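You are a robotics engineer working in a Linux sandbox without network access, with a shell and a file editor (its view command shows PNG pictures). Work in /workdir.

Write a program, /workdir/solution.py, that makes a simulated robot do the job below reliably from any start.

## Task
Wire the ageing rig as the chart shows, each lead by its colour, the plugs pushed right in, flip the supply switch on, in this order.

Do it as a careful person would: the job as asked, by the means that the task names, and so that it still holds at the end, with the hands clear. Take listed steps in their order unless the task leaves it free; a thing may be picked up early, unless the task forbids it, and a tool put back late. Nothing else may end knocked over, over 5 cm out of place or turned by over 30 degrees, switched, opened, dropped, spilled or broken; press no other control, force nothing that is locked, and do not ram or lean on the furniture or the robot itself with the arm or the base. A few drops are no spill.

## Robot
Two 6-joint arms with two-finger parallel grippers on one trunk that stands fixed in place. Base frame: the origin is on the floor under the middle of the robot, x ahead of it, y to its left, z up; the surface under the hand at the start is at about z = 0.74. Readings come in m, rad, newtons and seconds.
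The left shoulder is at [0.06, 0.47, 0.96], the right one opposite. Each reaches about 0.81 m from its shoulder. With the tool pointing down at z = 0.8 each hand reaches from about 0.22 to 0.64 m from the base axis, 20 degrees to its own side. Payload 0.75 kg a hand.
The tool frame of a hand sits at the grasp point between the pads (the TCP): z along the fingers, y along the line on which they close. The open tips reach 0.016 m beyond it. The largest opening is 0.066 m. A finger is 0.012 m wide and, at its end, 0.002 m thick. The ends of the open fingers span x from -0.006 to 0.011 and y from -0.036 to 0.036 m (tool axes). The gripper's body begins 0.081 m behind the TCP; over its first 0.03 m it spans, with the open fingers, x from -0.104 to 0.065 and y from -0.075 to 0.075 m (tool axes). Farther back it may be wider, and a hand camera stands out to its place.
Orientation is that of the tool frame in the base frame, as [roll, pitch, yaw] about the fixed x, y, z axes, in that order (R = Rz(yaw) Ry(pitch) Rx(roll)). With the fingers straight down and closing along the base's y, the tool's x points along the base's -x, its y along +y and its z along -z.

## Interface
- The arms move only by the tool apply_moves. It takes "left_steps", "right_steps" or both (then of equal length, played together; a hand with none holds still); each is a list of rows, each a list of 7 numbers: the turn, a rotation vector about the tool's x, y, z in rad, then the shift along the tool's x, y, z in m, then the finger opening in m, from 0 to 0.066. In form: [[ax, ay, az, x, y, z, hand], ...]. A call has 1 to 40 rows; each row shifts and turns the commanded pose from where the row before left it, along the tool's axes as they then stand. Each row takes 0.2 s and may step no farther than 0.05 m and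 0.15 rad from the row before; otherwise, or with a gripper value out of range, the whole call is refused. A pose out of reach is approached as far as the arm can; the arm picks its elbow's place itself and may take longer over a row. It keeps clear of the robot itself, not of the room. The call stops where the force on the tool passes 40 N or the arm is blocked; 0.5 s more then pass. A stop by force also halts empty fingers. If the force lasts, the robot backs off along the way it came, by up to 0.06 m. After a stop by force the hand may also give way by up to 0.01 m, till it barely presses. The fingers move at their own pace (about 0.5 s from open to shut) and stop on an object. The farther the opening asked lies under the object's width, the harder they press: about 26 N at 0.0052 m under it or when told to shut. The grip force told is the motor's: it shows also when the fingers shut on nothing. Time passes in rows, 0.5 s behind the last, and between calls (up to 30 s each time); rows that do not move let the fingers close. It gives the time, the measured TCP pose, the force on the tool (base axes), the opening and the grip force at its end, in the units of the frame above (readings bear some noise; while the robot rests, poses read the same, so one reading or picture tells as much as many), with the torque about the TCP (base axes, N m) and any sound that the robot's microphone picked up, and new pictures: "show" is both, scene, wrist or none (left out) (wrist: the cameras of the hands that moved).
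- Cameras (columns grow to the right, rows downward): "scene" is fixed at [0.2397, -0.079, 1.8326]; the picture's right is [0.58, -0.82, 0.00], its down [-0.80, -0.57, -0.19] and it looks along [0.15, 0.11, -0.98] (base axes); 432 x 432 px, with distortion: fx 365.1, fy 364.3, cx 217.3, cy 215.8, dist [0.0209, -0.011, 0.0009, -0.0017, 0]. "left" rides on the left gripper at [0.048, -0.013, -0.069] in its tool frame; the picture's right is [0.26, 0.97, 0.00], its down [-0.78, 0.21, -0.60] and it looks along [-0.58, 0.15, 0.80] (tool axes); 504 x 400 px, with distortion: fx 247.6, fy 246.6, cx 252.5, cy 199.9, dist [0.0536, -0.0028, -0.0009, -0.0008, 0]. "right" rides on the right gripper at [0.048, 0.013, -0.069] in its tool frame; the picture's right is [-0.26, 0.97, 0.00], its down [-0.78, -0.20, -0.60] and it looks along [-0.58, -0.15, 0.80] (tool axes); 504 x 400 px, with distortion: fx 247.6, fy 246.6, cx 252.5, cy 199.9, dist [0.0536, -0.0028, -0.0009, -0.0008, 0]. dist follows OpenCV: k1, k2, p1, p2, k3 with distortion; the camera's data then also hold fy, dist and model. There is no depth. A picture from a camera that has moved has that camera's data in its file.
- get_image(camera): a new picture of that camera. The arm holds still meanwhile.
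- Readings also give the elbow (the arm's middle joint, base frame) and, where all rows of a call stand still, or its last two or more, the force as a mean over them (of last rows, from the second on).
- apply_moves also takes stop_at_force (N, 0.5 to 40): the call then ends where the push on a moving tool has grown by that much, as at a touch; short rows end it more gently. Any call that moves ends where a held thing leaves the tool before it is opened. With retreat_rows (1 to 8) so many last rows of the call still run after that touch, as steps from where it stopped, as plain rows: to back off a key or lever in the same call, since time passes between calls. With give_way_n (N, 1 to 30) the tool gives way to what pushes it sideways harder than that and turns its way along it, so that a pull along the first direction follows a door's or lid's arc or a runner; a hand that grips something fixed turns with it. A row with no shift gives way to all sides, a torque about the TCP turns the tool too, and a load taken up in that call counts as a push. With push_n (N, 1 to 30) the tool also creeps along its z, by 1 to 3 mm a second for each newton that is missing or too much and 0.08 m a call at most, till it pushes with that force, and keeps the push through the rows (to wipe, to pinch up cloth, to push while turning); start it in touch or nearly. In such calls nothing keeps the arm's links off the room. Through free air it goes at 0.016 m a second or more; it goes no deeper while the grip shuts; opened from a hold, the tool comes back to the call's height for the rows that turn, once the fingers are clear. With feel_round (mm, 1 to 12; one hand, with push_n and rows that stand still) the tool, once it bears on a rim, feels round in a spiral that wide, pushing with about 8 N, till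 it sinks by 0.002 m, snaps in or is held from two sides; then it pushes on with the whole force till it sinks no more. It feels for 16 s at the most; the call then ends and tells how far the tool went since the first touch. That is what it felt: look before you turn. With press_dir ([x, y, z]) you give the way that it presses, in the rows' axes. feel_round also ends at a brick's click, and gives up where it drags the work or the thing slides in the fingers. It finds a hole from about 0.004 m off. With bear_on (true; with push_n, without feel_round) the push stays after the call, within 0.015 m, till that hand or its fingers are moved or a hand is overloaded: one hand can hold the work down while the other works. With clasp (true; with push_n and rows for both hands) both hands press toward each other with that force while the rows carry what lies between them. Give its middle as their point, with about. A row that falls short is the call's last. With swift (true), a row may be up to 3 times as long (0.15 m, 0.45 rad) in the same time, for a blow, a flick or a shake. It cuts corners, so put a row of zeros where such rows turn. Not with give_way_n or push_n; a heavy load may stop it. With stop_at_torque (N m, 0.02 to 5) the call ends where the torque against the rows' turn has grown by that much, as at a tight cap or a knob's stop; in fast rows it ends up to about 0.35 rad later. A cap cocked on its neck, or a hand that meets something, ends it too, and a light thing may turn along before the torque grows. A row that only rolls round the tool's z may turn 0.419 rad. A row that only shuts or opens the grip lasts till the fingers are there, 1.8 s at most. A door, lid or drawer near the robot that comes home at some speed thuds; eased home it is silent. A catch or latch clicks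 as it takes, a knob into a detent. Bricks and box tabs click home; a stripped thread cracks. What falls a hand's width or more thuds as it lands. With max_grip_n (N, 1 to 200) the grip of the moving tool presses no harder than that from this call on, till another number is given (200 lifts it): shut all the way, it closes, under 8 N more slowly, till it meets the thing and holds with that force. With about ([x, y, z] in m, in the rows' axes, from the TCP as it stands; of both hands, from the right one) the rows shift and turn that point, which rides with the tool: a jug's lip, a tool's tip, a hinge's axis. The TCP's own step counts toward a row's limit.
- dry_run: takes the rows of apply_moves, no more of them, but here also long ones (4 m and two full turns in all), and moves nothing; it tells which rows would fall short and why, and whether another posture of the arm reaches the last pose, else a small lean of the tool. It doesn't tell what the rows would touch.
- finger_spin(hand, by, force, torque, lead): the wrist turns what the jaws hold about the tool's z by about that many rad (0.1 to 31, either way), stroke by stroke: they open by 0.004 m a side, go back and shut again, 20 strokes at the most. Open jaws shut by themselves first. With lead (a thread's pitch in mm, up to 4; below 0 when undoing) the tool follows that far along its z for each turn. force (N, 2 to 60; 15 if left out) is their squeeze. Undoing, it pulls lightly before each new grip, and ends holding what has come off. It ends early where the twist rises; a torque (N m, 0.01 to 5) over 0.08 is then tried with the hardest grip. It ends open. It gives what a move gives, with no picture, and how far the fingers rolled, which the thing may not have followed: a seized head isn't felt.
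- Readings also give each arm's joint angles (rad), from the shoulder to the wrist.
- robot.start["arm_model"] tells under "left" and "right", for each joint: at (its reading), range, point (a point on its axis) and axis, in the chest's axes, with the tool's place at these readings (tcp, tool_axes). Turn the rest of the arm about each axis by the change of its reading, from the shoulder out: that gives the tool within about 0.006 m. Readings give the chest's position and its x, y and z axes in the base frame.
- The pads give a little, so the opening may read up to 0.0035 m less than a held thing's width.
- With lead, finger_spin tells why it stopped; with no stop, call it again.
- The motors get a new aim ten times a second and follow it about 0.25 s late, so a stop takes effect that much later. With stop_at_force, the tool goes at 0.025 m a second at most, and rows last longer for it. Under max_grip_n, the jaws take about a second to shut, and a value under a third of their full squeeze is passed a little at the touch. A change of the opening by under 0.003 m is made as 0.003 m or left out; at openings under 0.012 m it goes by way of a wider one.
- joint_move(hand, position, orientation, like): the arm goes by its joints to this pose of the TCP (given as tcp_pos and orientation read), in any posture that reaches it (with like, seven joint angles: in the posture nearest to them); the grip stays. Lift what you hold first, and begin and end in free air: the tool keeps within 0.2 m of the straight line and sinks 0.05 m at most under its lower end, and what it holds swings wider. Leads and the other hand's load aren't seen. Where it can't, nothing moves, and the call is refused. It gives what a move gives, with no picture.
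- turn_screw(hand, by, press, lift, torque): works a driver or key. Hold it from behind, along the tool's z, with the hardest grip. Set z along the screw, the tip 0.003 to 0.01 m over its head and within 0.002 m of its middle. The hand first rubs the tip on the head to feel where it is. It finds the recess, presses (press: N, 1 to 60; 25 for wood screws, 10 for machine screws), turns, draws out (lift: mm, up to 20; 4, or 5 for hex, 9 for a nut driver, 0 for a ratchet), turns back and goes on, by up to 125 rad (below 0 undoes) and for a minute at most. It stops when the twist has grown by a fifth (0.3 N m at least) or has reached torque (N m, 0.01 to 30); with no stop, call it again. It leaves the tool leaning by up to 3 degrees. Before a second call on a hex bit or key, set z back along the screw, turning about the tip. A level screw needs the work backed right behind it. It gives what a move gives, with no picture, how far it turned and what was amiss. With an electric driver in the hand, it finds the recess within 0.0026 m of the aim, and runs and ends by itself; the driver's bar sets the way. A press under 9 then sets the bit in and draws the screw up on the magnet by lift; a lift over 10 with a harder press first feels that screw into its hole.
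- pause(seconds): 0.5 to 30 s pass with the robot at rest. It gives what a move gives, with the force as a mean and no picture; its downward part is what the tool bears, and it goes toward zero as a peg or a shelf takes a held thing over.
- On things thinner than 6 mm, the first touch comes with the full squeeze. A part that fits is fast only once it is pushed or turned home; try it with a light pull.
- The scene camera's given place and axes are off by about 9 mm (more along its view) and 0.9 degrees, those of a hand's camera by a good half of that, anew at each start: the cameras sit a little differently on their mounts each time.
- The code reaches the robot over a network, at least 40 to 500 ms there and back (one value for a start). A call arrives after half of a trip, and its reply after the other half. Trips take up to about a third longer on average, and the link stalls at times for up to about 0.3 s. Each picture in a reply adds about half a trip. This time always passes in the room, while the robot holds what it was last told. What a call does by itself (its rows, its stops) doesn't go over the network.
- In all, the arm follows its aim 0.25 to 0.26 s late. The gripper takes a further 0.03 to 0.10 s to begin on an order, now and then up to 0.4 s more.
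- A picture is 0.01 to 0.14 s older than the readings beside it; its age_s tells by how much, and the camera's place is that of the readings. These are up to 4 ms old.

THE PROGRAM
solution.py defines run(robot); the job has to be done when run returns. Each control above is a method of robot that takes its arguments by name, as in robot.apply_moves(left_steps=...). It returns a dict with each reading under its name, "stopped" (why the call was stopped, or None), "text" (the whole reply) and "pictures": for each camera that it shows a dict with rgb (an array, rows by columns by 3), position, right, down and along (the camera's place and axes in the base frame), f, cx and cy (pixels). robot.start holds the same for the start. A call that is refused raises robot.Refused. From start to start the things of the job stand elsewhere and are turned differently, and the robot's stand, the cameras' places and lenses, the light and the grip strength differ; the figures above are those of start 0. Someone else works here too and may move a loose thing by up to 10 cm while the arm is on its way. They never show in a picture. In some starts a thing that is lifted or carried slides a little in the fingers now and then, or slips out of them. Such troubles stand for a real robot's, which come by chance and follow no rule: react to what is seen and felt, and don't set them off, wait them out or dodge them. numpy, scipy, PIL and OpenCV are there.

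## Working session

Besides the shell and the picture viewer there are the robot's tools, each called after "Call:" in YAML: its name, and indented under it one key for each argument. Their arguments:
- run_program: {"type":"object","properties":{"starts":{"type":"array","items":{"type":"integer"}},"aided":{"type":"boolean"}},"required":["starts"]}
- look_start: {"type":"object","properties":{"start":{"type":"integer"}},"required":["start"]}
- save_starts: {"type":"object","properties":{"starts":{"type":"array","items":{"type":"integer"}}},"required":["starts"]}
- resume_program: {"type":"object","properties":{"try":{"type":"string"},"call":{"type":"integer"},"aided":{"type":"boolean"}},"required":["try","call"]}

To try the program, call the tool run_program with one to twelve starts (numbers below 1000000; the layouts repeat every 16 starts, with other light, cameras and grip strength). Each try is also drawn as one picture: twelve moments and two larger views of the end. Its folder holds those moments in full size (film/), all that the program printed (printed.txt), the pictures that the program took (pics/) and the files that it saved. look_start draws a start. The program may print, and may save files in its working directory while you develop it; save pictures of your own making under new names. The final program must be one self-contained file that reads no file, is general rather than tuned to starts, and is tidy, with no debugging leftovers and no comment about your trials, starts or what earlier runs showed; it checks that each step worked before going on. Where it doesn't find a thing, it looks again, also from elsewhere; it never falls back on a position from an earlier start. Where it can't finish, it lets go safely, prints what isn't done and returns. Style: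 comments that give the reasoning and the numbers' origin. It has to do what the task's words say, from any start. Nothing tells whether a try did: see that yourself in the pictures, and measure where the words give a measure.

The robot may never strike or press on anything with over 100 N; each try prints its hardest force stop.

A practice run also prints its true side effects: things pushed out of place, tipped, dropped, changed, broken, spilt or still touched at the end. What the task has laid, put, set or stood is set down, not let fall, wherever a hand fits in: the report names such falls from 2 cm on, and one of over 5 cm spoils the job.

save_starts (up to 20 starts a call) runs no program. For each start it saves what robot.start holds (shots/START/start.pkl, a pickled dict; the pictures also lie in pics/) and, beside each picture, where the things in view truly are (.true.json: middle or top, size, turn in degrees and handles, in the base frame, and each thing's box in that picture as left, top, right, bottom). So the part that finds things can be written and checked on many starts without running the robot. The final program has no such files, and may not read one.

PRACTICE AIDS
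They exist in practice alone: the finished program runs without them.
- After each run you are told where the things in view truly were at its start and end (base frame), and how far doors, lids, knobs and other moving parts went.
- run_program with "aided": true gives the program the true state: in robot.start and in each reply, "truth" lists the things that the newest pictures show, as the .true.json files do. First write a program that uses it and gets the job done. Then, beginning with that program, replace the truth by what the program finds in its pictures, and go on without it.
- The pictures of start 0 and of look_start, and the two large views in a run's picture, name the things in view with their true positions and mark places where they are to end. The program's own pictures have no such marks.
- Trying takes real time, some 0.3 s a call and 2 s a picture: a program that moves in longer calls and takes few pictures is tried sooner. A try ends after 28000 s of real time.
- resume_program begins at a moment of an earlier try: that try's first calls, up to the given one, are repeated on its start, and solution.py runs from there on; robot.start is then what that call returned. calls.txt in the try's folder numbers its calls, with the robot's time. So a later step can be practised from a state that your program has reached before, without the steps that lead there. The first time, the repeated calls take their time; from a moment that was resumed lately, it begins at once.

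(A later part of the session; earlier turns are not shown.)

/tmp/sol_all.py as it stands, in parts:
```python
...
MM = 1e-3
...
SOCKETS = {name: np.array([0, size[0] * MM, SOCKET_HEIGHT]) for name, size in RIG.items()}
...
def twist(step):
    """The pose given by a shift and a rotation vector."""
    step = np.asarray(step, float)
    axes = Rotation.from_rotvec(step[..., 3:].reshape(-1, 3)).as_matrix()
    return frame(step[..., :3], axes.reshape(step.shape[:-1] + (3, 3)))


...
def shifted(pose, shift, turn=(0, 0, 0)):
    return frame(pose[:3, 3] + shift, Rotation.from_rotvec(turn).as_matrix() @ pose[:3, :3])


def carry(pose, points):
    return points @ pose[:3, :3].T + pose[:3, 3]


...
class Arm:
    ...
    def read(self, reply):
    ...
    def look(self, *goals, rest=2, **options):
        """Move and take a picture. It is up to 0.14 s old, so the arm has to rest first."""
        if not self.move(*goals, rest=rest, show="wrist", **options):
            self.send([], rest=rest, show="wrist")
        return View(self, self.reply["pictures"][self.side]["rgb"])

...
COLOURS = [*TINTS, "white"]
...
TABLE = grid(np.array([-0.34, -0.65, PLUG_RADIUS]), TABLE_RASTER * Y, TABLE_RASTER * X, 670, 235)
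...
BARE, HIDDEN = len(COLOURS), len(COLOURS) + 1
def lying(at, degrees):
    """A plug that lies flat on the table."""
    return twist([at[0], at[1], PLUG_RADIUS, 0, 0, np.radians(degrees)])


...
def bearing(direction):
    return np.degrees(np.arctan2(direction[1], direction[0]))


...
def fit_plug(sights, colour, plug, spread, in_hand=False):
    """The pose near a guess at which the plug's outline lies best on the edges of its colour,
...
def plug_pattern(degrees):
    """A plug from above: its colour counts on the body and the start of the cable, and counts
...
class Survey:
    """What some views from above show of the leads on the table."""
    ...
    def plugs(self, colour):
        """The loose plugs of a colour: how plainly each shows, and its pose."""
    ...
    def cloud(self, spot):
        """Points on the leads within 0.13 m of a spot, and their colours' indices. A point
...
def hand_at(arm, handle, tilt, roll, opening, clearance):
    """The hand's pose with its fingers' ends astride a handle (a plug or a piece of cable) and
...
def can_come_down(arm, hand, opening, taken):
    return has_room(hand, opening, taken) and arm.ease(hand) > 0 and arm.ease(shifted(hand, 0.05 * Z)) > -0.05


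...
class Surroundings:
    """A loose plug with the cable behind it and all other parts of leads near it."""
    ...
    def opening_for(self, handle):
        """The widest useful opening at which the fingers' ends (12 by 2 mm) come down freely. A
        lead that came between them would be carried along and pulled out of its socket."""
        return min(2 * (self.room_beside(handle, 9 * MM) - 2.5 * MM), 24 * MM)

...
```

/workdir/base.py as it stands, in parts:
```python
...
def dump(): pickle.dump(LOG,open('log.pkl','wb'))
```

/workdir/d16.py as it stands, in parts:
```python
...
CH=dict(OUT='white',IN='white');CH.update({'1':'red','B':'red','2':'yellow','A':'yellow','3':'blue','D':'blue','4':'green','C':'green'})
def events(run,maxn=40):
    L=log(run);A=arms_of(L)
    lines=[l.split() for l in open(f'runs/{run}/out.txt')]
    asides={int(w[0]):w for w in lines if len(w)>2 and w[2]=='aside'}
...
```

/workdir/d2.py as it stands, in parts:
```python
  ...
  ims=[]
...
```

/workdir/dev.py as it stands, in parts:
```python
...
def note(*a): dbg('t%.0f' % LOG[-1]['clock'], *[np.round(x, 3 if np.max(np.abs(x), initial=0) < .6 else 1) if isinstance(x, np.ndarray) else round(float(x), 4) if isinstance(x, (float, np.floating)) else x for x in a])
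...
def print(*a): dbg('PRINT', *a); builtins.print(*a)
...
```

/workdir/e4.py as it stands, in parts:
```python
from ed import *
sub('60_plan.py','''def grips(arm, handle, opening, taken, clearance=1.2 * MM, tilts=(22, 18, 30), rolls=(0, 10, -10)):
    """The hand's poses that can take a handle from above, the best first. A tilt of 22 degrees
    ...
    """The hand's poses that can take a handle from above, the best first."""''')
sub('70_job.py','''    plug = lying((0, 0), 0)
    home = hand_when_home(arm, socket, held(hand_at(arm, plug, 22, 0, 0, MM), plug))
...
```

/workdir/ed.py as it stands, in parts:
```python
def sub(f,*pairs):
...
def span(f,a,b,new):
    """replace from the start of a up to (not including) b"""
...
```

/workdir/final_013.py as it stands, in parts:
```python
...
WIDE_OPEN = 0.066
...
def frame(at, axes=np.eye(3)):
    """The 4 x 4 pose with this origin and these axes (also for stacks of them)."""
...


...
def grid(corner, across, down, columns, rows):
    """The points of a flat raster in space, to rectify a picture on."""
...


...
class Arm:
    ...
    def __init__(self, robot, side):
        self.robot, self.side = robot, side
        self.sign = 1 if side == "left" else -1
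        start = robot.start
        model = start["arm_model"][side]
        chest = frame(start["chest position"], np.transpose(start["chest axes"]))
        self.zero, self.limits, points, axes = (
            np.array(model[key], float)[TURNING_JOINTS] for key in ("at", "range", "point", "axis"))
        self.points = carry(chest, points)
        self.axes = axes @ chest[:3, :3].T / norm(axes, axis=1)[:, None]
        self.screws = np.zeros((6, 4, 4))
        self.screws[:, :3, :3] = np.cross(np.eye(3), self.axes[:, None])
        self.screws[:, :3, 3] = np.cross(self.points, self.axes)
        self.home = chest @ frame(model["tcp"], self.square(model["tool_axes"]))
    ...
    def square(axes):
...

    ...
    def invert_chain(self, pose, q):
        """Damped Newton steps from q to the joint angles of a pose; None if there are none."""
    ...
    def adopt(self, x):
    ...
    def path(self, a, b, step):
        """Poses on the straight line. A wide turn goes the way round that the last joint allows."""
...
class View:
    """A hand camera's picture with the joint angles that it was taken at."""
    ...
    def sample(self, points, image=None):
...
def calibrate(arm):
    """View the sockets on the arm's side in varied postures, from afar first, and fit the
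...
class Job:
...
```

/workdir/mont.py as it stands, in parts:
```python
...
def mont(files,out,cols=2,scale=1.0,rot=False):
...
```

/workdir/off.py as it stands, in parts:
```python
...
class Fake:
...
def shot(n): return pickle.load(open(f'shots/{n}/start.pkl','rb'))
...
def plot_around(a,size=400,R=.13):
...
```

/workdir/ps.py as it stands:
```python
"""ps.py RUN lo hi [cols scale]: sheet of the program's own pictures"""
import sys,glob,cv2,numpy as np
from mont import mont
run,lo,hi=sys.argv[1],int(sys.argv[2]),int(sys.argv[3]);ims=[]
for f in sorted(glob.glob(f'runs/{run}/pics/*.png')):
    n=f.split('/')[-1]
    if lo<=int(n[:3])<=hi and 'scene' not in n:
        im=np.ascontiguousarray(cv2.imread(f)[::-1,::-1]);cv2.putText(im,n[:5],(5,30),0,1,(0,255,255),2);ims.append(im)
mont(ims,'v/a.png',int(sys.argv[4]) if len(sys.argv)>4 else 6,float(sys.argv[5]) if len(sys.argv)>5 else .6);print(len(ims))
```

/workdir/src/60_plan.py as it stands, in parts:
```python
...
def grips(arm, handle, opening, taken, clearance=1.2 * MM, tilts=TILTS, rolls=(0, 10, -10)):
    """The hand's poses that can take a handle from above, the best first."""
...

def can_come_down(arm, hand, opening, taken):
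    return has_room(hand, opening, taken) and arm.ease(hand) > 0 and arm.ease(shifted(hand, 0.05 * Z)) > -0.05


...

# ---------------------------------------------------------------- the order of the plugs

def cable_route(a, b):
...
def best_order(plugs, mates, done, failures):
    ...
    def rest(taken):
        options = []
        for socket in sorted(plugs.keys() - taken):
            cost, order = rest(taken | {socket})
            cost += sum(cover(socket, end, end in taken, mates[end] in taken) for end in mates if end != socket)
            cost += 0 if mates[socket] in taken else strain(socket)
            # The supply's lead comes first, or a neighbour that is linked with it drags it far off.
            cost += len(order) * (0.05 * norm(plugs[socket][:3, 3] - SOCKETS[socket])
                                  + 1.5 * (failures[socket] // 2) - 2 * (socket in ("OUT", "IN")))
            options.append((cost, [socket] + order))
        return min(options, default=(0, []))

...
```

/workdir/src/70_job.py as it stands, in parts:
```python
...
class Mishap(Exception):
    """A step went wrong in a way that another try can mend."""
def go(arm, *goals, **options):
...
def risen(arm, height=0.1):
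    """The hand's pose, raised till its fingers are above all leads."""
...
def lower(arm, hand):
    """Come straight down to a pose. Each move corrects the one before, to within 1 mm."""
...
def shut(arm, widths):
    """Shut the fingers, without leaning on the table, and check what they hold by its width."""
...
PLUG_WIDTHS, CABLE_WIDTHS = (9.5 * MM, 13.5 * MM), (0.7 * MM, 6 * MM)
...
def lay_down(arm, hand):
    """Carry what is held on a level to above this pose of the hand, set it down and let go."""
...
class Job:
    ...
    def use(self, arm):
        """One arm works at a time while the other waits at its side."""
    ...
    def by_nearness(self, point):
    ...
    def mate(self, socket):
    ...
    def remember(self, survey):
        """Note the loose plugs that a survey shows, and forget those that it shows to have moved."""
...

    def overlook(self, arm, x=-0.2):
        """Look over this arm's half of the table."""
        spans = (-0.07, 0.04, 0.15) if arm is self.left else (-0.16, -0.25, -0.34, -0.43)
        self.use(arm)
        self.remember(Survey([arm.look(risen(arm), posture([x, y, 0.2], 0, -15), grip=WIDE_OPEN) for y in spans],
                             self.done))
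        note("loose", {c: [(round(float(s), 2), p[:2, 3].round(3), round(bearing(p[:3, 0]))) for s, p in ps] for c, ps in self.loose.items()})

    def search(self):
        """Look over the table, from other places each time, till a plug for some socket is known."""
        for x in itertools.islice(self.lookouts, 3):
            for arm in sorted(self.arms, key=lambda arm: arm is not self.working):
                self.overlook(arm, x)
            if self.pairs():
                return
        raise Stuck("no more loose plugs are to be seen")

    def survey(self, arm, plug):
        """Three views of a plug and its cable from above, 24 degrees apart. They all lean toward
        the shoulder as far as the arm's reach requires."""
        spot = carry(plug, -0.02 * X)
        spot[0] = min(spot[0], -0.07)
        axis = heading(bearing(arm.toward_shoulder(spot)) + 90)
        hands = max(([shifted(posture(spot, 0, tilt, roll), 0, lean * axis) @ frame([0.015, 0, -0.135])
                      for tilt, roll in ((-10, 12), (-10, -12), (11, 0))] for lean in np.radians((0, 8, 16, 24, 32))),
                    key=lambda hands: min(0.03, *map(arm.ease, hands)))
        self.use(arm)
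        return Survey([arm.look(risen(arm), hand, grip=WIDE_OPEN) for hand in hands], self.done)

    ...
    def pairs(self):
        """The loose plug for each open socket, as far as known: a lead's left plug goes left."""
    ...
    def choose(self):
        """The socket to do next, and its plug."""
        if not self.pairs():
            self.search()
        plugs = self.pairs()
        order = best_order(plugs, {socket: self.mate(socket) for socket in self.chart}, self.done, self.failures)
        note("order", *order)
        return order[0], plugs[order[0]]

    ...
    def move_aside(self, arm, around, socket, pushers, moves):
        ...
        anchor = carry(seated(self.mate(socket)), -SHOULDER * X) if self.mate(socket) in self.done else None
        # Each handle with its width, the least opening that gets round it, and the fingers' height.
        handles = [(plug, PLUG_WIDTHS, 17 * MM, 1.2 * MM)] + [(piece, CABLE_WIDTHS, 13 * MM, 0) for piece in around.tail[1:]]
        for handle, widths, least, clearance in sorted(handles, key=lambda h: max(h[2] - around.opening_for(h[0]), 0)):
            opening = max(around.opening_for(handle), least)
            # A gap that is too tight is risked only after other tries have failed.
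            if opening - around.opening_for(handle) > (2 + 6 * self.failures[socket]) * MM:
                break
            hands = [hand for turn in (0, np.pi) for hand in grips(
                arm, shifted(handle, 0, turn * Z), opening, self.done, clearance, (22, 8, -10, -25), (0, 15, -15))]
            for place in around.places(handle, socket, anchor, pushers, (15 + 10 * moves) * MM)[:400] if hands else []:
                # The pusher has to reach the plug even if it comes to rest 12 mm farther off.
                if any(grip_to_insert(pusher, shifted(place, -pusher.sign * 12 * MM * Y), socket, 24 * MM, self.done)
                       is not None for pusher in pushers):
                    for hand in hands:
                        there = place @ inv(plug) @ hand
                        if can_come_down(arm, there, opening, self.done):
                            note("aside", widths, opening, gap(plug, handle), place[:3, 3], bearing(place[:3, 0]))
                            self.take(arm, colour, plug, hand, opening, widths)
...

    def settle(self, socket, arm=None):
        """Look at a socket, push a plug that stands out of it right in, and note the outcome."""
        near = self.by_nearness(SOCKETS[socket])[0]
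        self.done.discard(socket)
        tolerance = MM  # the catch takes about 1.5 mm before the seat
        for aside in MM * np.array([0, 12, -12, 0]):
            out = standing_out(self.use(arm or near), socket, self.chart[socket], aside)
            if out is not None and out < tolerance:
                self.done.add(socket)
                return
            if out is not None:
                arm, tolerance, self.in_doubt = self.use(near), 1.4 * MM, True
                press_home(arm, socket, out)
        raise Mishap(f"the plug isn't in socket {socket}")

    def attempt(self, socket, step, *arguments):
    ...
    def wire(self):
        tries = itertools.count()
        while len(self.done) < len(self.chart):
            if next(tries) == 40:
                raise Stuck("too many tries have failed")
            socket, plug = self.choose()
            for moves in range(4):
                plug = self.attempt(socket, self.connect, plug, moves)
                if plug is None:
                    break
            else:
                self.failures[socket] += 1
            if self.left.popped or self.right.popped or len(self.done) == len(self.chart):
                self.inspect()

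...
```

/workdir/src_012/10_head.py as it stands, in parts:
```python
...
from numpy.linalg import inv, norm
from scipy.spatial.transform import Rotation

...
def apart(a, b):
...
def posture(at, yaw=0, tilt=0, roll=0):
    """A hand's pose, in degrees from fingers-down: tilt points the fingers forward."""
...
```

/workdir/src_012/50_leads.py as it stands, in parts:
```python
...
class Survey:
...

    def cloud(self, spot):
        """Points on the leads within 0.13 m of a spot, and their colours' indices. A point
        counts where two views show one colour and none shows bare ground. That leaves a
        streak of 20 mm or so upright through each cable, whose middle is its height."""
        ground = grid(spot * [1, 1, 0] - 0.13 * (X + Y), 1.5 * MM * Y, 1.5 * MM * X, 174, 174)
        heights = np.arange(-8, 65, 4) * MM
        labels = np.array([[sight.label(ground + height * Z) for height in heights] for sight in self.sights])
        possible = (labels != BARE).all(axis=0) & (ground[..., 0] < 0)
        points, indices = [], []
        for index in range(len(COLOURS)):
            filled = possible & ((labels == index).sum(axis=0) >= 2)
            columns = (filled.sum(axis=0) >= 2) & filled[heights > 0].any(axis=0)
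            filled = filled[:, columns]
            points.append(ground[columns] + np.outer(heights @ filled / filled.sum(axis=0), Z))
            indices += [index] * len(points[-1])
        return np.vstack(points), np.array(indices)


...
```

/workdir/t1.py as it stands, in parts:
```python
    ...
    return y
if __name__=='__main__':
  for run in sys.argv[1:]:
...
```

```bash
cd /workdir
cat > rp.py <<'E'
"""rebuild calibration and views from the pictures of a try that has no log"""
from d16 import *
import json,os
class Replay:
    def __init__(s,run):
        s.run=run;s.job=Job(Fake(shot(int(run.split('start')[1]))));s.job.chart=CH
        s.A=dict(left=s.job.left,right=s.job.right)
        s.files={int(os.path.basename(f)[:3]):f for f in sorted(glob.glob(f'runs/{run}/pics/*.json')) if not os.path.basename(f).startswith('000')}
        c=f'runs/{run}/cal.pkl'
        if not os.path.exists(c):
            for side,a in s.A.items():
                it=iter([k for k,f in s.files.items() if side in f])
                a.look=lambda *g,**o:s.view(next(it))
                calibrate(a)
            pickle.dump({k:(a.origin,a.unknowns) for k,a in s.A.items()},open(c,'wb'))
        for k,(o,u) in pickle.load(open(c,'rb')).items(): s.A[k].origin=o;s.A[k].adopt(u)
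    def view(s,k,opening=WIDE_OPEN):
        f=s.files[k];a=s.A['left' if 'left' in f else 'right'];p=json.load(open(f))
        tool=frame(p['position'],a.square([p[n] for n in('right','down','along')]))@inv(a.nominal_mount)
        ahead=tool[:3,3]-a.points[0];sw=np.arctan2(ahead[1],ahead[0])*a.axes[0,2]
        a.q=a.invert_chain(tool,np.array([sw,.5,1.5,0,1.2,sw]));a.opening=opening
        return View(a,cv2.imread(f[:-4]+'png')[...,::-1])
def top(v,c,R=.13,n=330,z=.008):
    k=2*R/n;return bgr(v.sample(grid(np.array([c[0]+R,c[1]+R,z]),-k*Y,-k*X,n,n)))
if __name__=='__main__':
    ims=[]
    for run,ks,c in(('013_start73',(441,442,443,403,404),(-.07,-.2)),('013_start74',(311,312,314,359,360,361,362,363,365,375),(-.07,-.2))):
        R=Replay(run);print({k:a.origin for k,a in R.A.items()})
        for k in ks: ims.append(top(R.view(k),c,.1,380));cv2.putText(ims[-1],str(k),(5,20),0,.6,(255,0,255),2)
    mont(ims,'v/a.png',5,1)
E
python3 rp.py
```

```text
{'left': array([0.5064, 0.0972, 0.74  ]), 'right': array([0.5602, 0.1047, 0.74  ])}
{'left': array([0.5348, 0.1168, 0.74  ]), 'right': array([0.5416, 0.1046, 0.74  ])}
```

View /workdir/v/a.png

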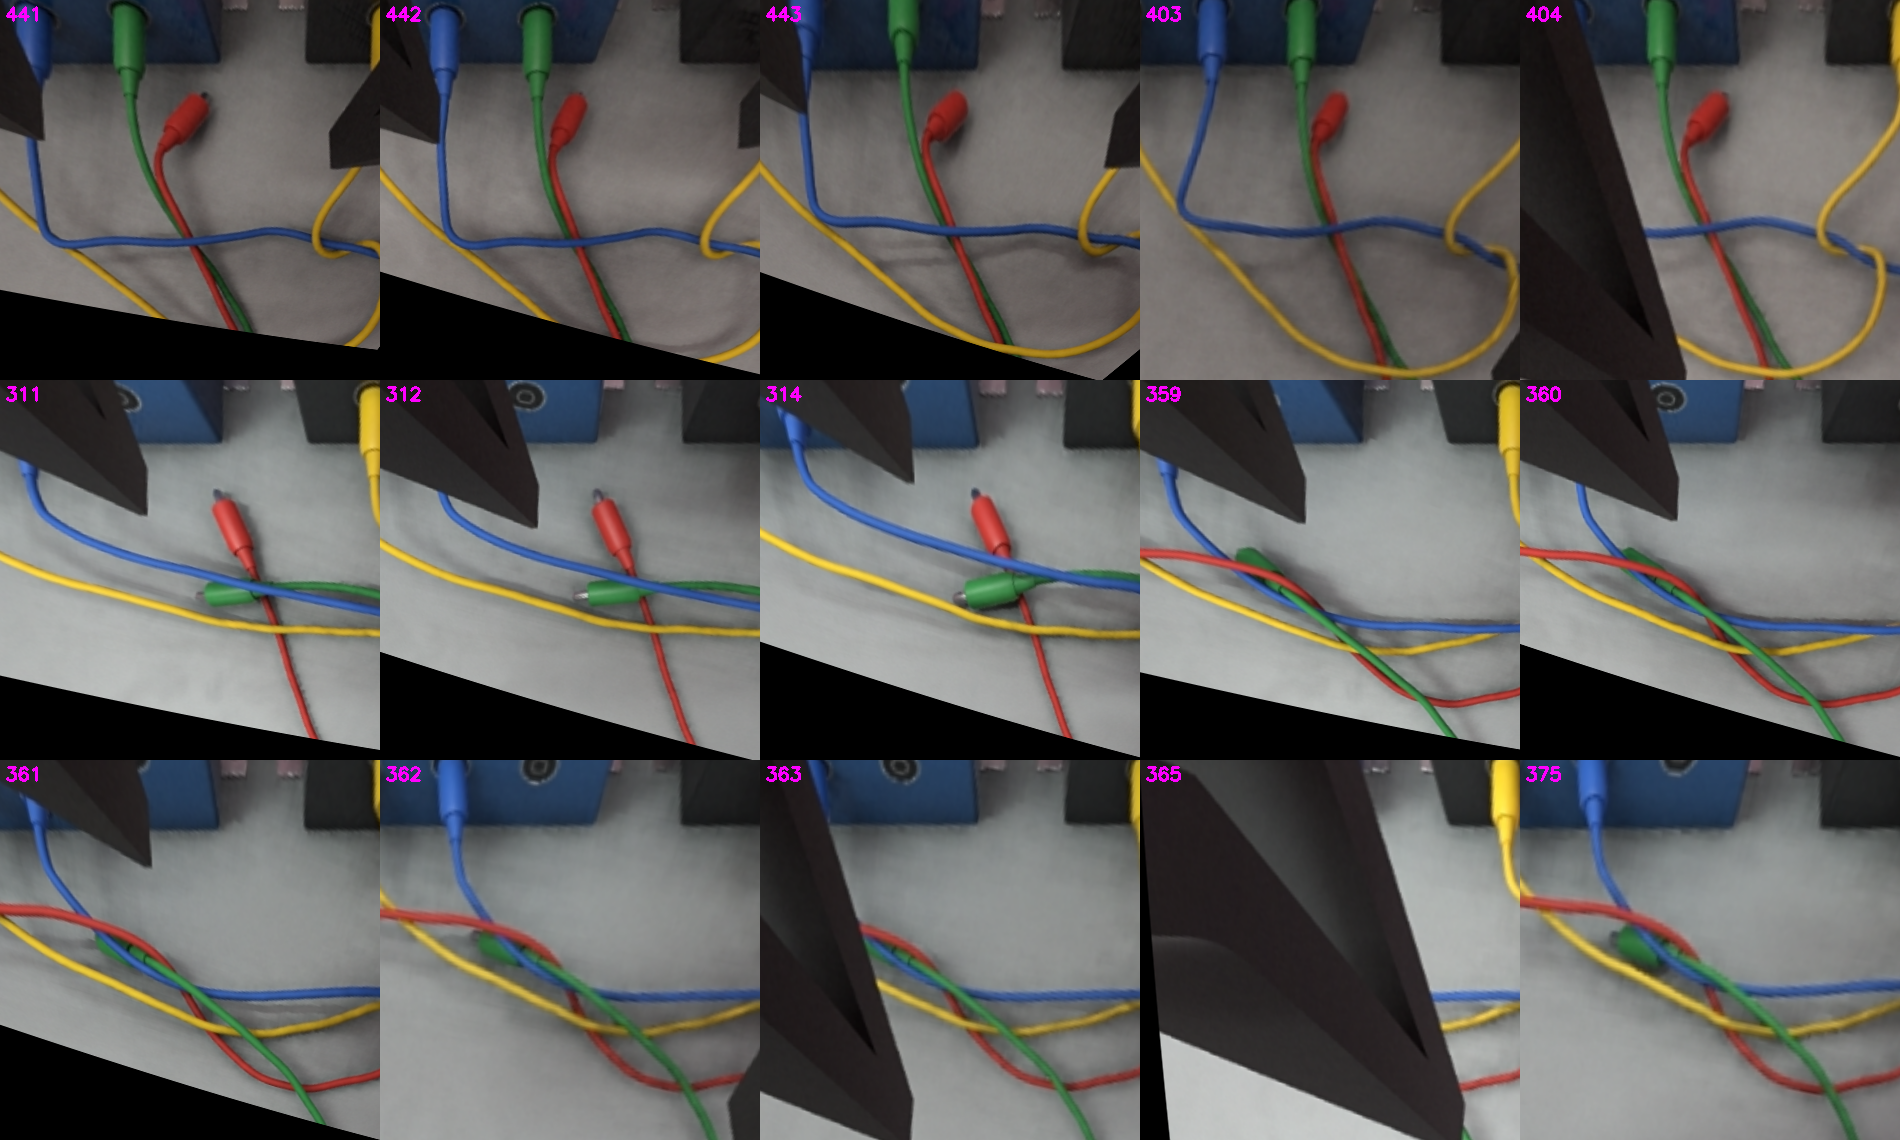

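```bash
cd /workdir && cat > e6.py <<'E'
from rp import *
def pit(p): return round(float(-np.degrees(np.arcsin(p[2,0]))))
ims=[]
for run,ks,sock,undone,c in(('013_start73',(441,442,443),'1',[],(-.037,-.199)),('013_start74',(311,312,314),'4',['1'],(-.08,-.22)),('013_start74',(359,360,361),'4',[],(-.073,-.165)),('013_start74',(362,363,365,366),'4',[],(-.073,-.165))):
    R=Replay(run);done=[s for s in SOCKETS if s!=sock and s not in undone];col=CH[sock];arm=R.A['right']
    sv=Survey([R.view(k) for k in ks],done);F=sv.plugs(col)
    print(run,ks,[(round(s,2),p[:3,3],round(bearing(p[:3,0]))) for s,p in F])
    p=F[0][1] if F else lying(c,56)
    print('  flat',fit_plug(sv.sights,col,p,(2,2,0,0,0,8))[1])
    g=shifted(p,4*MM*Z)@twist([0,0,0,0,.4,0]);q,cn=fit_plug(sv.sights,col,g,(3,2,2,0,10,8));print('  tipped',cn,q[:3,3],bearing(q[:3,0]),pit(q))
    a=Surroundings(sv,col,p);print('  opening',a.opening_for(p),'tail',len(a.tail))
    for op in (.024,.02,.017): print('  ',op,[(t,r) for t in (30,22,8,-10,-25) for r in (0,15,-15) if can_come_down(arm,hand_at(arm,p,t,r,op,.0012),op,done)])
    ims.append(plot_around(a,400,.13))
    pts,idx=sv.cloud(np.array([-.13,-.25,0]));im=np.zeros((400,400,3),np.uint8)
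    for P,i in zip(pts,idx): cv2.circle(im,(int(200-(P[1]+.25)*1500),int(200-(P[0]+.13)*1500)),1,PAL[i].tolist(),-1)
    ims.append(im)
mont(ims,'v/a.png',4,1)
E
python3 e6.py
```

```text
013_start73 (441, 442, 443) [(np.float64(1.17), array([-0.032 , -0.1973,  0.0065]), -39)]
  flat 0.39449711461882125
  tipped 0.6180501007414211 [-0.0337 -0.1986  0.0107] -25.213361625498706 24
  opening 0.010468764158248826 tail 0
   0.024 []
   0.02 []
   0.017 []
013_start74 (311, 312, 314) [(np.float64(1.09), array([-0.0805, -0.2216,  0.0065]), 102)]
  flat 0.3514516038579306
  tipped 0.45215287578348623 [-0.0819 -0.2222  0.0097] 94.65566811108191 12
  opening -0.004456091747104425 tail 0
   0.024 [(30, -15), (22, -15), (8, 0), (8, -15), (-10, 0), (-10, -15), (-25, 0)]
   0.02 [(30, -15), (22, -15), (8, 0), (8, -15), (-10, 0), (-10, -15), (-25, 0)]
   0.017 [(30, -15), (22, -15), (8, 0), (8, -15), (-10, 0), (-10, -15), (-25, 0)]
013_start74 (359, 360, 361) []
  flat 0.21966767112261443
  tipped 0.2351929034753603 [-0.0694 -0.1636  0.0095] 55.74918301683536 25
  opening -0.004671644635009224 tail 2
   0.024 [(30, 0), (30, 15), (30, -15), (22, 0), (22, 15), (22, -15), (8, 0), (8, 15), (8, -15)]
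   0.02 [(30, 0), (30, 15), (30, -15), (22, 0), (22, 15), (22, -15), (8, 0), (8, 15), (8, -15)]
   0.017 [(30, 0), (30, 15), (30, -15), (22, 0), (22, 15), (22, -15), (8, 0), (8, 15), (8, -15)]
013_start74 (362, 363, 365, 366) []
  flat 0.1029350551552361
  tipped 0.1458597619681955 [-0.0702 -0.165   0.0085] 50.44797070634725 33
  opening -0.004518821357737883 tail 0
   0.024 [(30, 0), (30, 15), (30, -15), (22, 0), (22, 15), (22, -15), (8, 0), (8, 15), (8, -15)]
   0.02 [(30, 0), (30, 15), (30, -15), (22, 0), (22, 15), (22, -15), (8, 0), (8, 15), (8, -15)]
   0.017 [(30, 0), (30, 15), (30, -15), (22, 0), (22, 15), (22, -15), (8, 0), (8, 15), (8, -15)]
```

View /workdir/v/a.png

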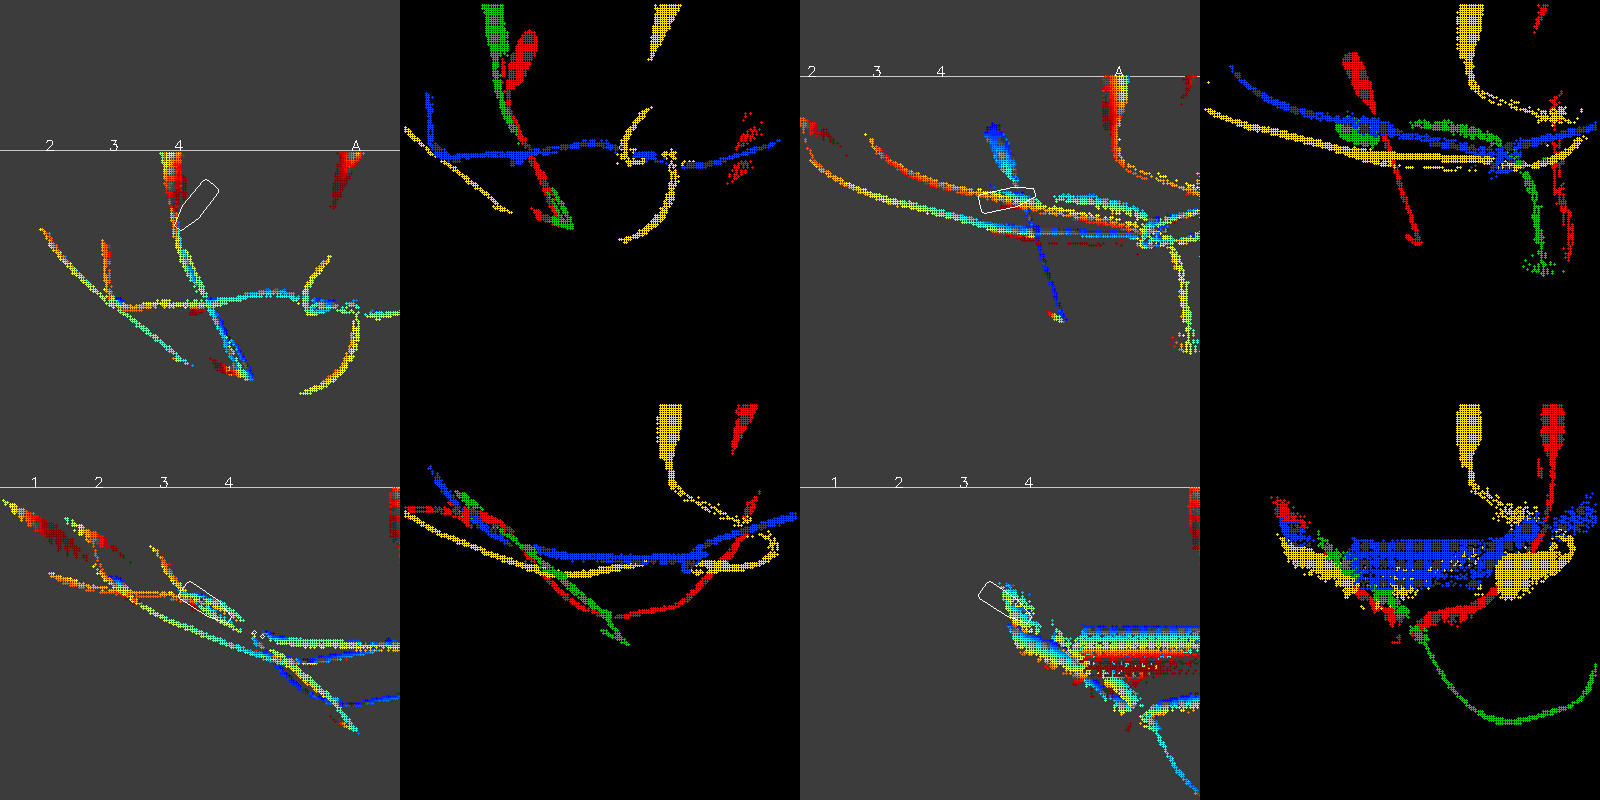

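```bash
cd /workdir && cat > e7.py <<'E'
from rp import *
def cand(self,colour,er=.3,least=.2):
    own = (self.maps == COLOURS.index(colour)).sum(axis=0);bare = (self.maps == BARE).sum(axis=0)
    share = ((own + 0.1) / (own + bare + 0.2)).astype(np.float32)
    thick = cv2.erode(share, cv2.getStructuringElement(cv2.MORPH_ELLIPSE, (7, 7))) > er
    thick &= cv2.blur((own > 0) * 1.0, (13, 13)) > 0.2
    windows = np.lib.stride_tricks.sliding_window_view(np.pad(share, 20), (41, 41))[thick]
    headings = range(-180, 180, 10)
    scores = np.tensordot(windows, [plug_pattern(degrees) for degrees in headings], ([1, 2], [1, 2]))
    places, found = TABLE[thick], []
    while (score := scores.max(initial=0)) > least and len(found)<4:
        place, turn = np.unravel_index(scores.argmax(), scores.shape)
        rough = lying(places[place], headings[turn])
        scores[(abs(carry(inv(rough), places)) < [0.032, 0.009, 1]).all(axis=1)] = 0
        found.append((round(float(score),2),*places[place][:2].round(3).tolist(),headings[turn]))
    return found,share
R=Replay('013_start74');ims=[]
for ks in((359,360,361),(362,363,365,366),(375,376,377,378),(379,381,382,383)):
    sv=Survey([R.view(k) for k in ks],[s for s in SOCKETS if s!='4'])
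    for er in(.3,0): f,sh=cand(sv,'green',er);print(ks,er,f)
    ims.append(cv2.resize(bgr(sh[60:,100:400][::-1,::-1]*255),None,fx=2,fy=2))
mont(ims,'v/a.png',2,1)
E
python3 e7.py
```

```text
(359, 360, 361) 0.3 [(0.43, -0.103, -0.209, 60), (0.4, -0.105, -0.41, -30), (0.32, -0.073, -0.422, -30), (0.25, -0.132, -0.245, 40)]
(359, 360, 361) 0 [(0.59, -0.07, -0.163, 60), (0.51, -0.164, -0.389, 170), (0.45, -0.163, -0.38, -10), (0.44, -0.133, -0.4, -30)]
(362, 363, 365, 366) 0.3 [(0.4, -0.163, -0.269, 30), (0.33, -0.099, -0.4, -20), (0.25, -0.124, -0.245, 30), (0.22, -0.102, -0.22, 40)]
(362, 363, 365, 366) 0 [(0.5, -0.162, -0.388, -180), (0.49, -0.207, -0.355, -80), (0.48, -0.193, -0.37, 150), (0.46, -0.198, -0.29, 60)]
(375, 376, 377, 378) 0.3 [(0.35, -0.114, -0.395, -10), (0.35, -0.066, -0.158, -140), (0.3, -0.091, -0.209, 50), (0.29, -0.154, -0.268, 20)]
(375, 376, 377, 378) 0 [(0.47, -0.208, -0.353, -80), (0.47, -0.19, -0.283, 50), (0.44, -0.195, -0.37, 150), (0.44, -0.162, -0.388, -180)]
(379, 381, 382, 383) 0.3 [(0.41, -0.142, -0.39, -20), (0.31, -0.099, -0.4, -20), (0.24, -0.102, -0.217, 20)]
(379, 381, 382, 383) 0 [(0.51, -0.207, -0.353, -80), (0.47, -0.187, -0.28, 50), (0.46, -0.193, -0.37, 150), (0.44, -0.21, -0.32, -110)]
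```

View /workdir/v/a.png

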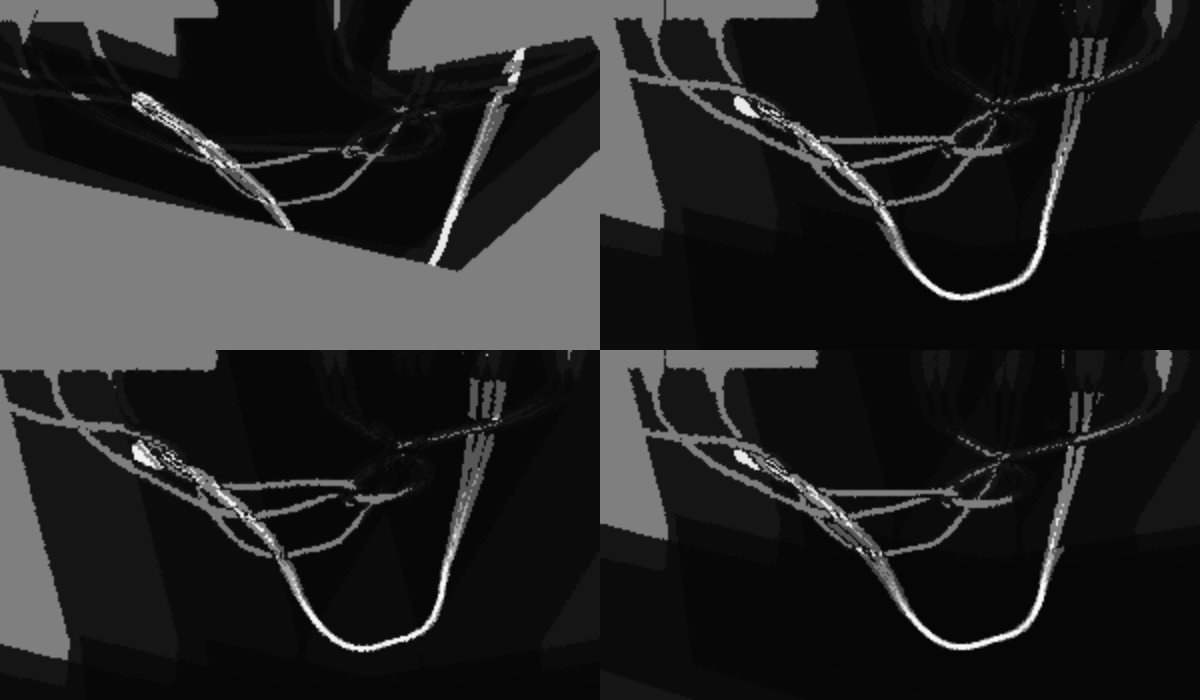

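```bash
cd /workdir && cat > e8.py <<'E'
from d16 import *
n=0
for run in sys.argv[1:]:
    txt=open(f'runs/{run}/out.txt').read().splitlines()
    for L,A,i,w,I,aside in events(run,30):
        p=L[i]['around']['plug'][:3,3]
        T=[t for k in I for t in L[k].get('truth',[]) if t['name']==CH[w[3]]+' plug' and norm((t['centre']-ORG-p)[:2])<.02]
        n+=1
        if T and (abs(T[0]['tilt']-90)>6 or T[0]['centre'][2]>.748):
            nxt=[l[:110] for l in txt if i<=int(l.split()[0])<i+26 and any(s in l for s in('PRINT','hold','nose'))]
            print(run,i,w[3],'tilt',T[0]['tilt'],'z',T[0]['centre'][2],'open',w[-2],'aside' if aside else '',nxt)
print(n)
E
python3 e8.py $(cd runs; ls -d 011_* 012_*)
```

```text
011_start39 554 IN tilt 74 z 0.75 open 0.0073 aside ['577 t1059 hold 0.7601 [ -0.7   0.5   2.1   0.5 185.3  -6.9] 0.0115']
011_start39 568 IN tilt 70 z 0.75 open 0.024  ['577 t1059 hold 0.7601 [ -0.7   0.5   2.1   0.5 185.3  -6.9] 0.0115']
011_start40 156 2 tilt 83 z 0.748 open 0.0117  ['156 PRINT yellow lead to 2: no free grip on the plug or its cable is within reach']
011_start40 159 2 tilt 83 z 0.748 open 0.0084 aside []
012_start54 322 D tilt 79 z 0.749 open 0.024  ['331 t574 hold 0.5182 [-1.  -0.2 -0.4  0.  -0.   9.3] 0.0112', '344 t592 nose D -0.2056', "347 PRINT green lead to 4: the plug isn't where it was seen"]
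012_start54 364 4 tilt 81 z 0.748 open 0.024  ['372 t642 hold 0.5766 [ -0.5  -0.2   0.9   0.1 148.8  -1.2] 0.0116', '386 t660 nose 4 -0.3148', '389 PRINT red lead to 1: no free grip on the plug or its cable is within reach']
012_start56 164 2 tilt 83 z 0.748 open 0.024  ['173 t314 hold 0.5152 [-1.3  0.2  0.1 -0.   4.2 11.2] 0.0115', '186 t332 nose 2 0.8502']
012_start62 269 1 tilt 74 z 0.75 open -0.0045  ['269 PRINT red lead to 1: no free grip on the plug or its cable is within reach', "287 PRINT red lead to 1: the plug isn't where it was seen"]
012_start62 272 1 tilt 74 z 0.75 open -0.0047 aside ["287 PRINT red lead to 1: the plug isn't where it was seen"]
012_start62 290 1 tilt 73 z 0.75 open -0.0045 aside ["305 PRINT red lead to 1: the plug isn't where it was seen"]
012_start62 308 1 tilt 76 z 0.749 open -0.0018 aside ['324 PRINT red lead to 1: no free grip on the plug or its cable is within reach']
012_start62 324 1 tilt 74 z 0.75 open -0.0045  ['324 PRINT red lead to 1: no free grip on the plug or its cable is within reach']
012_start62 328 1 tilt 74 z 0.75 open -0.0044 aside []
012_start62 344 1 tilt 79 z 0.749 open 0.024 aside ['368 t818 hold 0.5245 [  0.    0.2   0.3   0.7 146.4 -27.2] 0.0114']
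012_start62 359 1 tilt 80 z 0.748 open 0.024  ['368 t818 hold 0.5245 [  0.    0.2   0.3   0.7 146.4 -27.2] 0.0114', '381 t840 nose 1 -0.0329', '382 t843 nose OUT 0.2476', '383 t846 nose IN 0.2413', '384 t848 nose 1 0.0709']
340
```

```bash
cd /workdir && cp -r src src_013 && cat > e9.py <<'E'
from ed import *
sub('10_head.py','from scipy.spatial','from scipy.sparse.csgraph import dijkstra\nfrom scipy.spatial')
sub('50_leads.py','''    def cloud(self, spot):''','''    def course(self, colour, socket):
        """Points along a lead, from its far end to the end at this socket. The far end is the
        point of its colour that takes the most short steps to get to."""
        seen = (self.maps == COLOURS.index(colour)).any(axis=0) & (TABLE[..., 0] < 0)
        points = np.vstack([SOCKETS[socket], TABLE[::2, ::2][cv2.blur(seen * 1.0, (3, 3))[::2, ::2] > 0.5]])
        steps = norm((points - points[:, None])[..., :2], axis=2) / MM
        steps[1:][steps[1:] > 30] = 0  # no step; other leads seldom hide more than 30 mm of it
        _, previous = dijkstra(steps ** 2, indices=0, return_predecessors=True)
        ways = [[index] for index in range(len(points))]
        for way in ways:
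            while way[-1] > 0:
                way.append(previous[way[-1]])
        return points[max(ways, key=len)]

    def room_beside(self, colour, piece):
        """How far to either side of a piece of cable the table is bare in all views."""
        own = (self.maps == COLOURS.index(colour)).any(axis=0)
        other = ((self.maps < BARE) & (self.maps != COLOURS.index(colour))).any(axis=0)
        along, aside, _ = abs(carry(inv(piece), TABLE[own | other])).T
        return np.sort(np.r_[aside[(along < 10 * MM) & (other[own | other] | (aside > 6 * MM))], [0.05] * 3])[2]

    def cloud(self, spot):''')
sub('60_plan.py','''# ---------------------------------------------------------------- the order of the plugs
''','''def hauls(survey, colour, anchor):
    """Ways to draw a lead's loose end out from under other leads, the best first: a free piece of its
    cable, the opening to take it with, and places to bring it to. Its other end is at socket anchor."""
    course = survey.course(colour, anchor)
    pieces = [lying(course[k:k + 9].mean(axis=0), bearing(course[k] - course[k + 8])) for k in range(0, len(course) - 8, 2)]
    lengths = np.cumsum([0] + [apart(a, b) for a, b in zip(pieces, pieces[1:])])
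    for piece, length in zip(pieces, lengths):
        opening = min(2 * (survey.room_beside(colour, piece) - 3 * MM), 24 * MM)
        # The views are from afar, so the fingers need some play.
        if opening > 18 * MM and length < 0.6 * lengths[-1]:
            here, bend = piece[:3, 3], carry(piece, 0.04 * X)
            tether = max(0.85 * (lengths[-1] - length), norm(here - SOCKETS[anchor]))
            spots = grid(np.array([-0.27, here[1] - 0.2, here[2]]), 0.02 * Y, 0.02 * X, 21, 7).reshape(-1, 3)
            spots = spots[norm(spots - SOCKETS[anchor], axis=1) < tether]
            # The plug trails the cable, and should get as far as the free piece, facing the rig.
            lacking = np.maximum(length + 0.06 - norm(spots - bend, axis=1), 0)
            costs = norm(spots - here, axis=1) + 3 * lacking + 0.001 * abs(bearing((bend - spots).T))
            yield piece, opening, [lying(spot, bearing(bend - spot)) for spot in spots[costs.argsort()[:10]]]


# ---------------------------------------------------------------- the order of the plugs
''','''1.5 * (failures[socket] // 2)''','''1.5 * (failures[socket] // 3)''')
span('70_job.py','''    def overlook(self, arm, x=-0.2):''','''    def survey(self, arm, plug):''','''    def overlook(self, arm, x=-0.2):
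        """Look over this arm's half of the table. Gives the views."""
        spans = (-0.07, 0.04, 0.15) if arm is self.left else (-0.16, -0.25, -0.34, -0.43)
        self.use(arm)
        views = [arm.look(risen(arm), posture([x, y, 0.2], 0, -15), grip=WIDE_OPEN) for y in spans]
        self.remember(Survey(views, self.done))
        note("loose", {c: [(round(float(s), 2), p[:2, 3].round(3), round(bearing(p[:3, 0]))) for s, p in ps] for c, ps in self.loose.items()})
        return views

    def search(self):
        """Look over the whole table, from other places than the last time."""
        x = next(self.lookouts)
        arms = sorted(self.arms, key=lambda arm: arm is not self.working)
        return [view for arm in arms for view in self.overlook(arm, x)]

''')
sub('70_job.py','''        """The socket to do next, and its plug."""
        if not self.pairs():
            self.search()
        plugs = self.pairs()
''','''        """The socket to do next, and its plug. Sockets whose plugs are nowhere to be seen come last."""
        if not self.pairs():
            self.search()
        plugs = self.pairs()
        if not plugs:
            return min(sorted(self.chart.keys() - self.done), key=self.failures.__getitem__), None
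''','''    def settle(self, socket, arm=None):''','''    def haul(self, socket):
        """Draw a plug that can't be seen or taken out into the open by its cable. Gives its pose, if it shows then."""
        colour = self.chart[socket]
        for piece, opening, places in hauls(Survey(self.search(), self.done), colour, self.mate(socket)):
            arm = self.by_nearness(piece[:3, 3])[0]
            for place, hand in itertools.product(places, any_grips(arm, piece, opening, self.done, 0)):
                there = place @ inv(piece) @ hand
                if can_come_down(arm, there, opening, self.done):
                    note("haul", socket, arm.side, opening, piece[:3, 3], bearing(piece[:3, 0]), place[:3, 3], bearing(place[:3, 0]))
                    go(self.use(arm), risen(arm), shifted(hand, 0.06 * Z), grip=opening)
                    lower(arm, hand)
                    shut(arm, CABLE_WIDTHS)
                    self.loose[colour] = []
                    go(arm, shifted(hand, 20 * MM * Z))
                    lay_down(arm, there)
                    self.overlook(arm, -0.23)
                    return self.pairs().get(socket)
        raise Mishap("no part of the cable lies free")

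    def settle(self, socket, arm=None):''',
'''            hands = [hand for turn in (0, np.pi) for hand in grips(
                arm, shifted(handle, 0, turn * Z), opening, self.done, clearance, (22, 8, -10, -25), (0, 15, -15))]
''','''            hands = any_grips(arm, handle, opening, self.done, clearance)
''',
'''            for moves in range(4):
                plug = self.attempt(socket, self.connect, plug, moves)
                if plug is None:
                    break
            else:
                self.failures[socket] += 1
''','''            if plug is None or self.failures[socket] % 3 == 2:
                self.failures[socket] += 1
                plug = self.attempt(socket, self.haul)
            for moves in range(4):
                if plug is not None:
                    plug = self.attempt(socket, self.connect, plug, moves)
            self.failures[socket] += plug is not None
''')
sub('60_plan.py','''def can_come_down(''','''def any_grips(arm, handle, opening, taken, clearance):
    """The grips that serve merely to move a handle: the hand may lean more and face either way."""
    return [hand for turn in (0, np.pi) for hand in grips(
        arm, shifted(handle, 0, turn * Z), opening, taken, clearance, (22, 8, -10, -25), (0, 15, -15))]


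def can_come_down(''')
E
python3 e9.py; cat > e10.py <<'E'
from rp import *
def show(job,views,sock,done):
    t=time.time();sv=Survey(views,done);col=CH[sock];job.done=set(done)
    im=np.zeros(TABLE.shape,np.uint8)
    for m in sv.maps: im[m<5]=PAL[m[m<5]]//2
    im=cv2.resize(im,None,fx=2,fy=2,interpolation=0);px=lambda p:(int((p[1]+.65)/.00075),int((p[0]+.34)/.00075))
    c=sv.course(col,job.mate(sock));cv2.polylines(im,[np.array([px(p) for p in c])],False,(255,255,255));cv2.circle(im,px(c[0]),6,(255,255,255))
    first=True
    for piece,op,places in hauls(sv,col,job.mate(sock)):
        cv2.circle(im,px(piece[:3,3]),2,(255,0,255),-1);arm=job.by_nearness(piece[:3,3])[0]
        for place,hand in itertools.product(places,any_grips(arm,piece,op,done,0) if first else []):
            if can_come_down(arm,place@inv(piece)@hand,op,done):
                cv2.arrowedLine(im,px(piece[:3,3]),px(place[:3,3]),(255,255,0));first=False
                print(sock,arm.side,round(op,3),piece[:3,3],round(bearing(piece[:3,0])),place[:3,3],round(bearing(place[:3,0])),'hand',round(bearing(-hand[:3,0])),round(time.time()-t,1),'s');break
    return np.ascontiguousarray(im[::-1,::-1][:,80:-150])
if __name__=='__main__':
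    ims=[];ALL=set(SOCKETS)
    R=Replay('013_start74')
    for ks in((362,363,365,366,368,369,370),(371,372,373,375,376,377,378),(379,381,382,383,385,386,387)): ims.append(show(R.job,[R.view(k) for k in ks],'4',ALL-{'4'}))
    V=[R.view(k) for k in (18,20,21,37,39,40,41)]
    ims.append(show(R.job,V,'A',set()))
    R=Replay('013_start73');V=[R.view(k) for k in (403,404,405,407,409,410,411)]
    for s in '1D': ims.append(show(R.job,V,s,ALL-{'1','D'}))
    mont(ims,'v/a.png',2,.8)
E
python3 e10.py
```

```text
4 right 0.024 [-0.187  -0.2867  0.0065] 37 [-0.19   -0.4867  0.0065] 81 hand 31 0.5 s
4 right 0.024 [-0.181  -0.2833  0.0065] 27 [-0.21   -0.4833  0.0065] 73 hand 33 0.5 s
4 right 0.024 [-0.193  -0.291   0.0065] 41 [-0.19   -0.491   0.0065] 83 hand 35 0.4 s
A left 0.024 [-0.142  -0.018   0.0065] 21 [-0.19   -0.018   0.0065] 9 hand 21 0.4 s
1 right 0.024 [-0.1023 -0.2077  0.0065] 22 [-0.21   -0.1877  0.0065] -2 hand 22 0.4 s
D right 0.024 [-0.0877 -0.4427  0.0065] -45 [-0.15   -0.4227  0.0065] -28 hand -45 0.4 s
```

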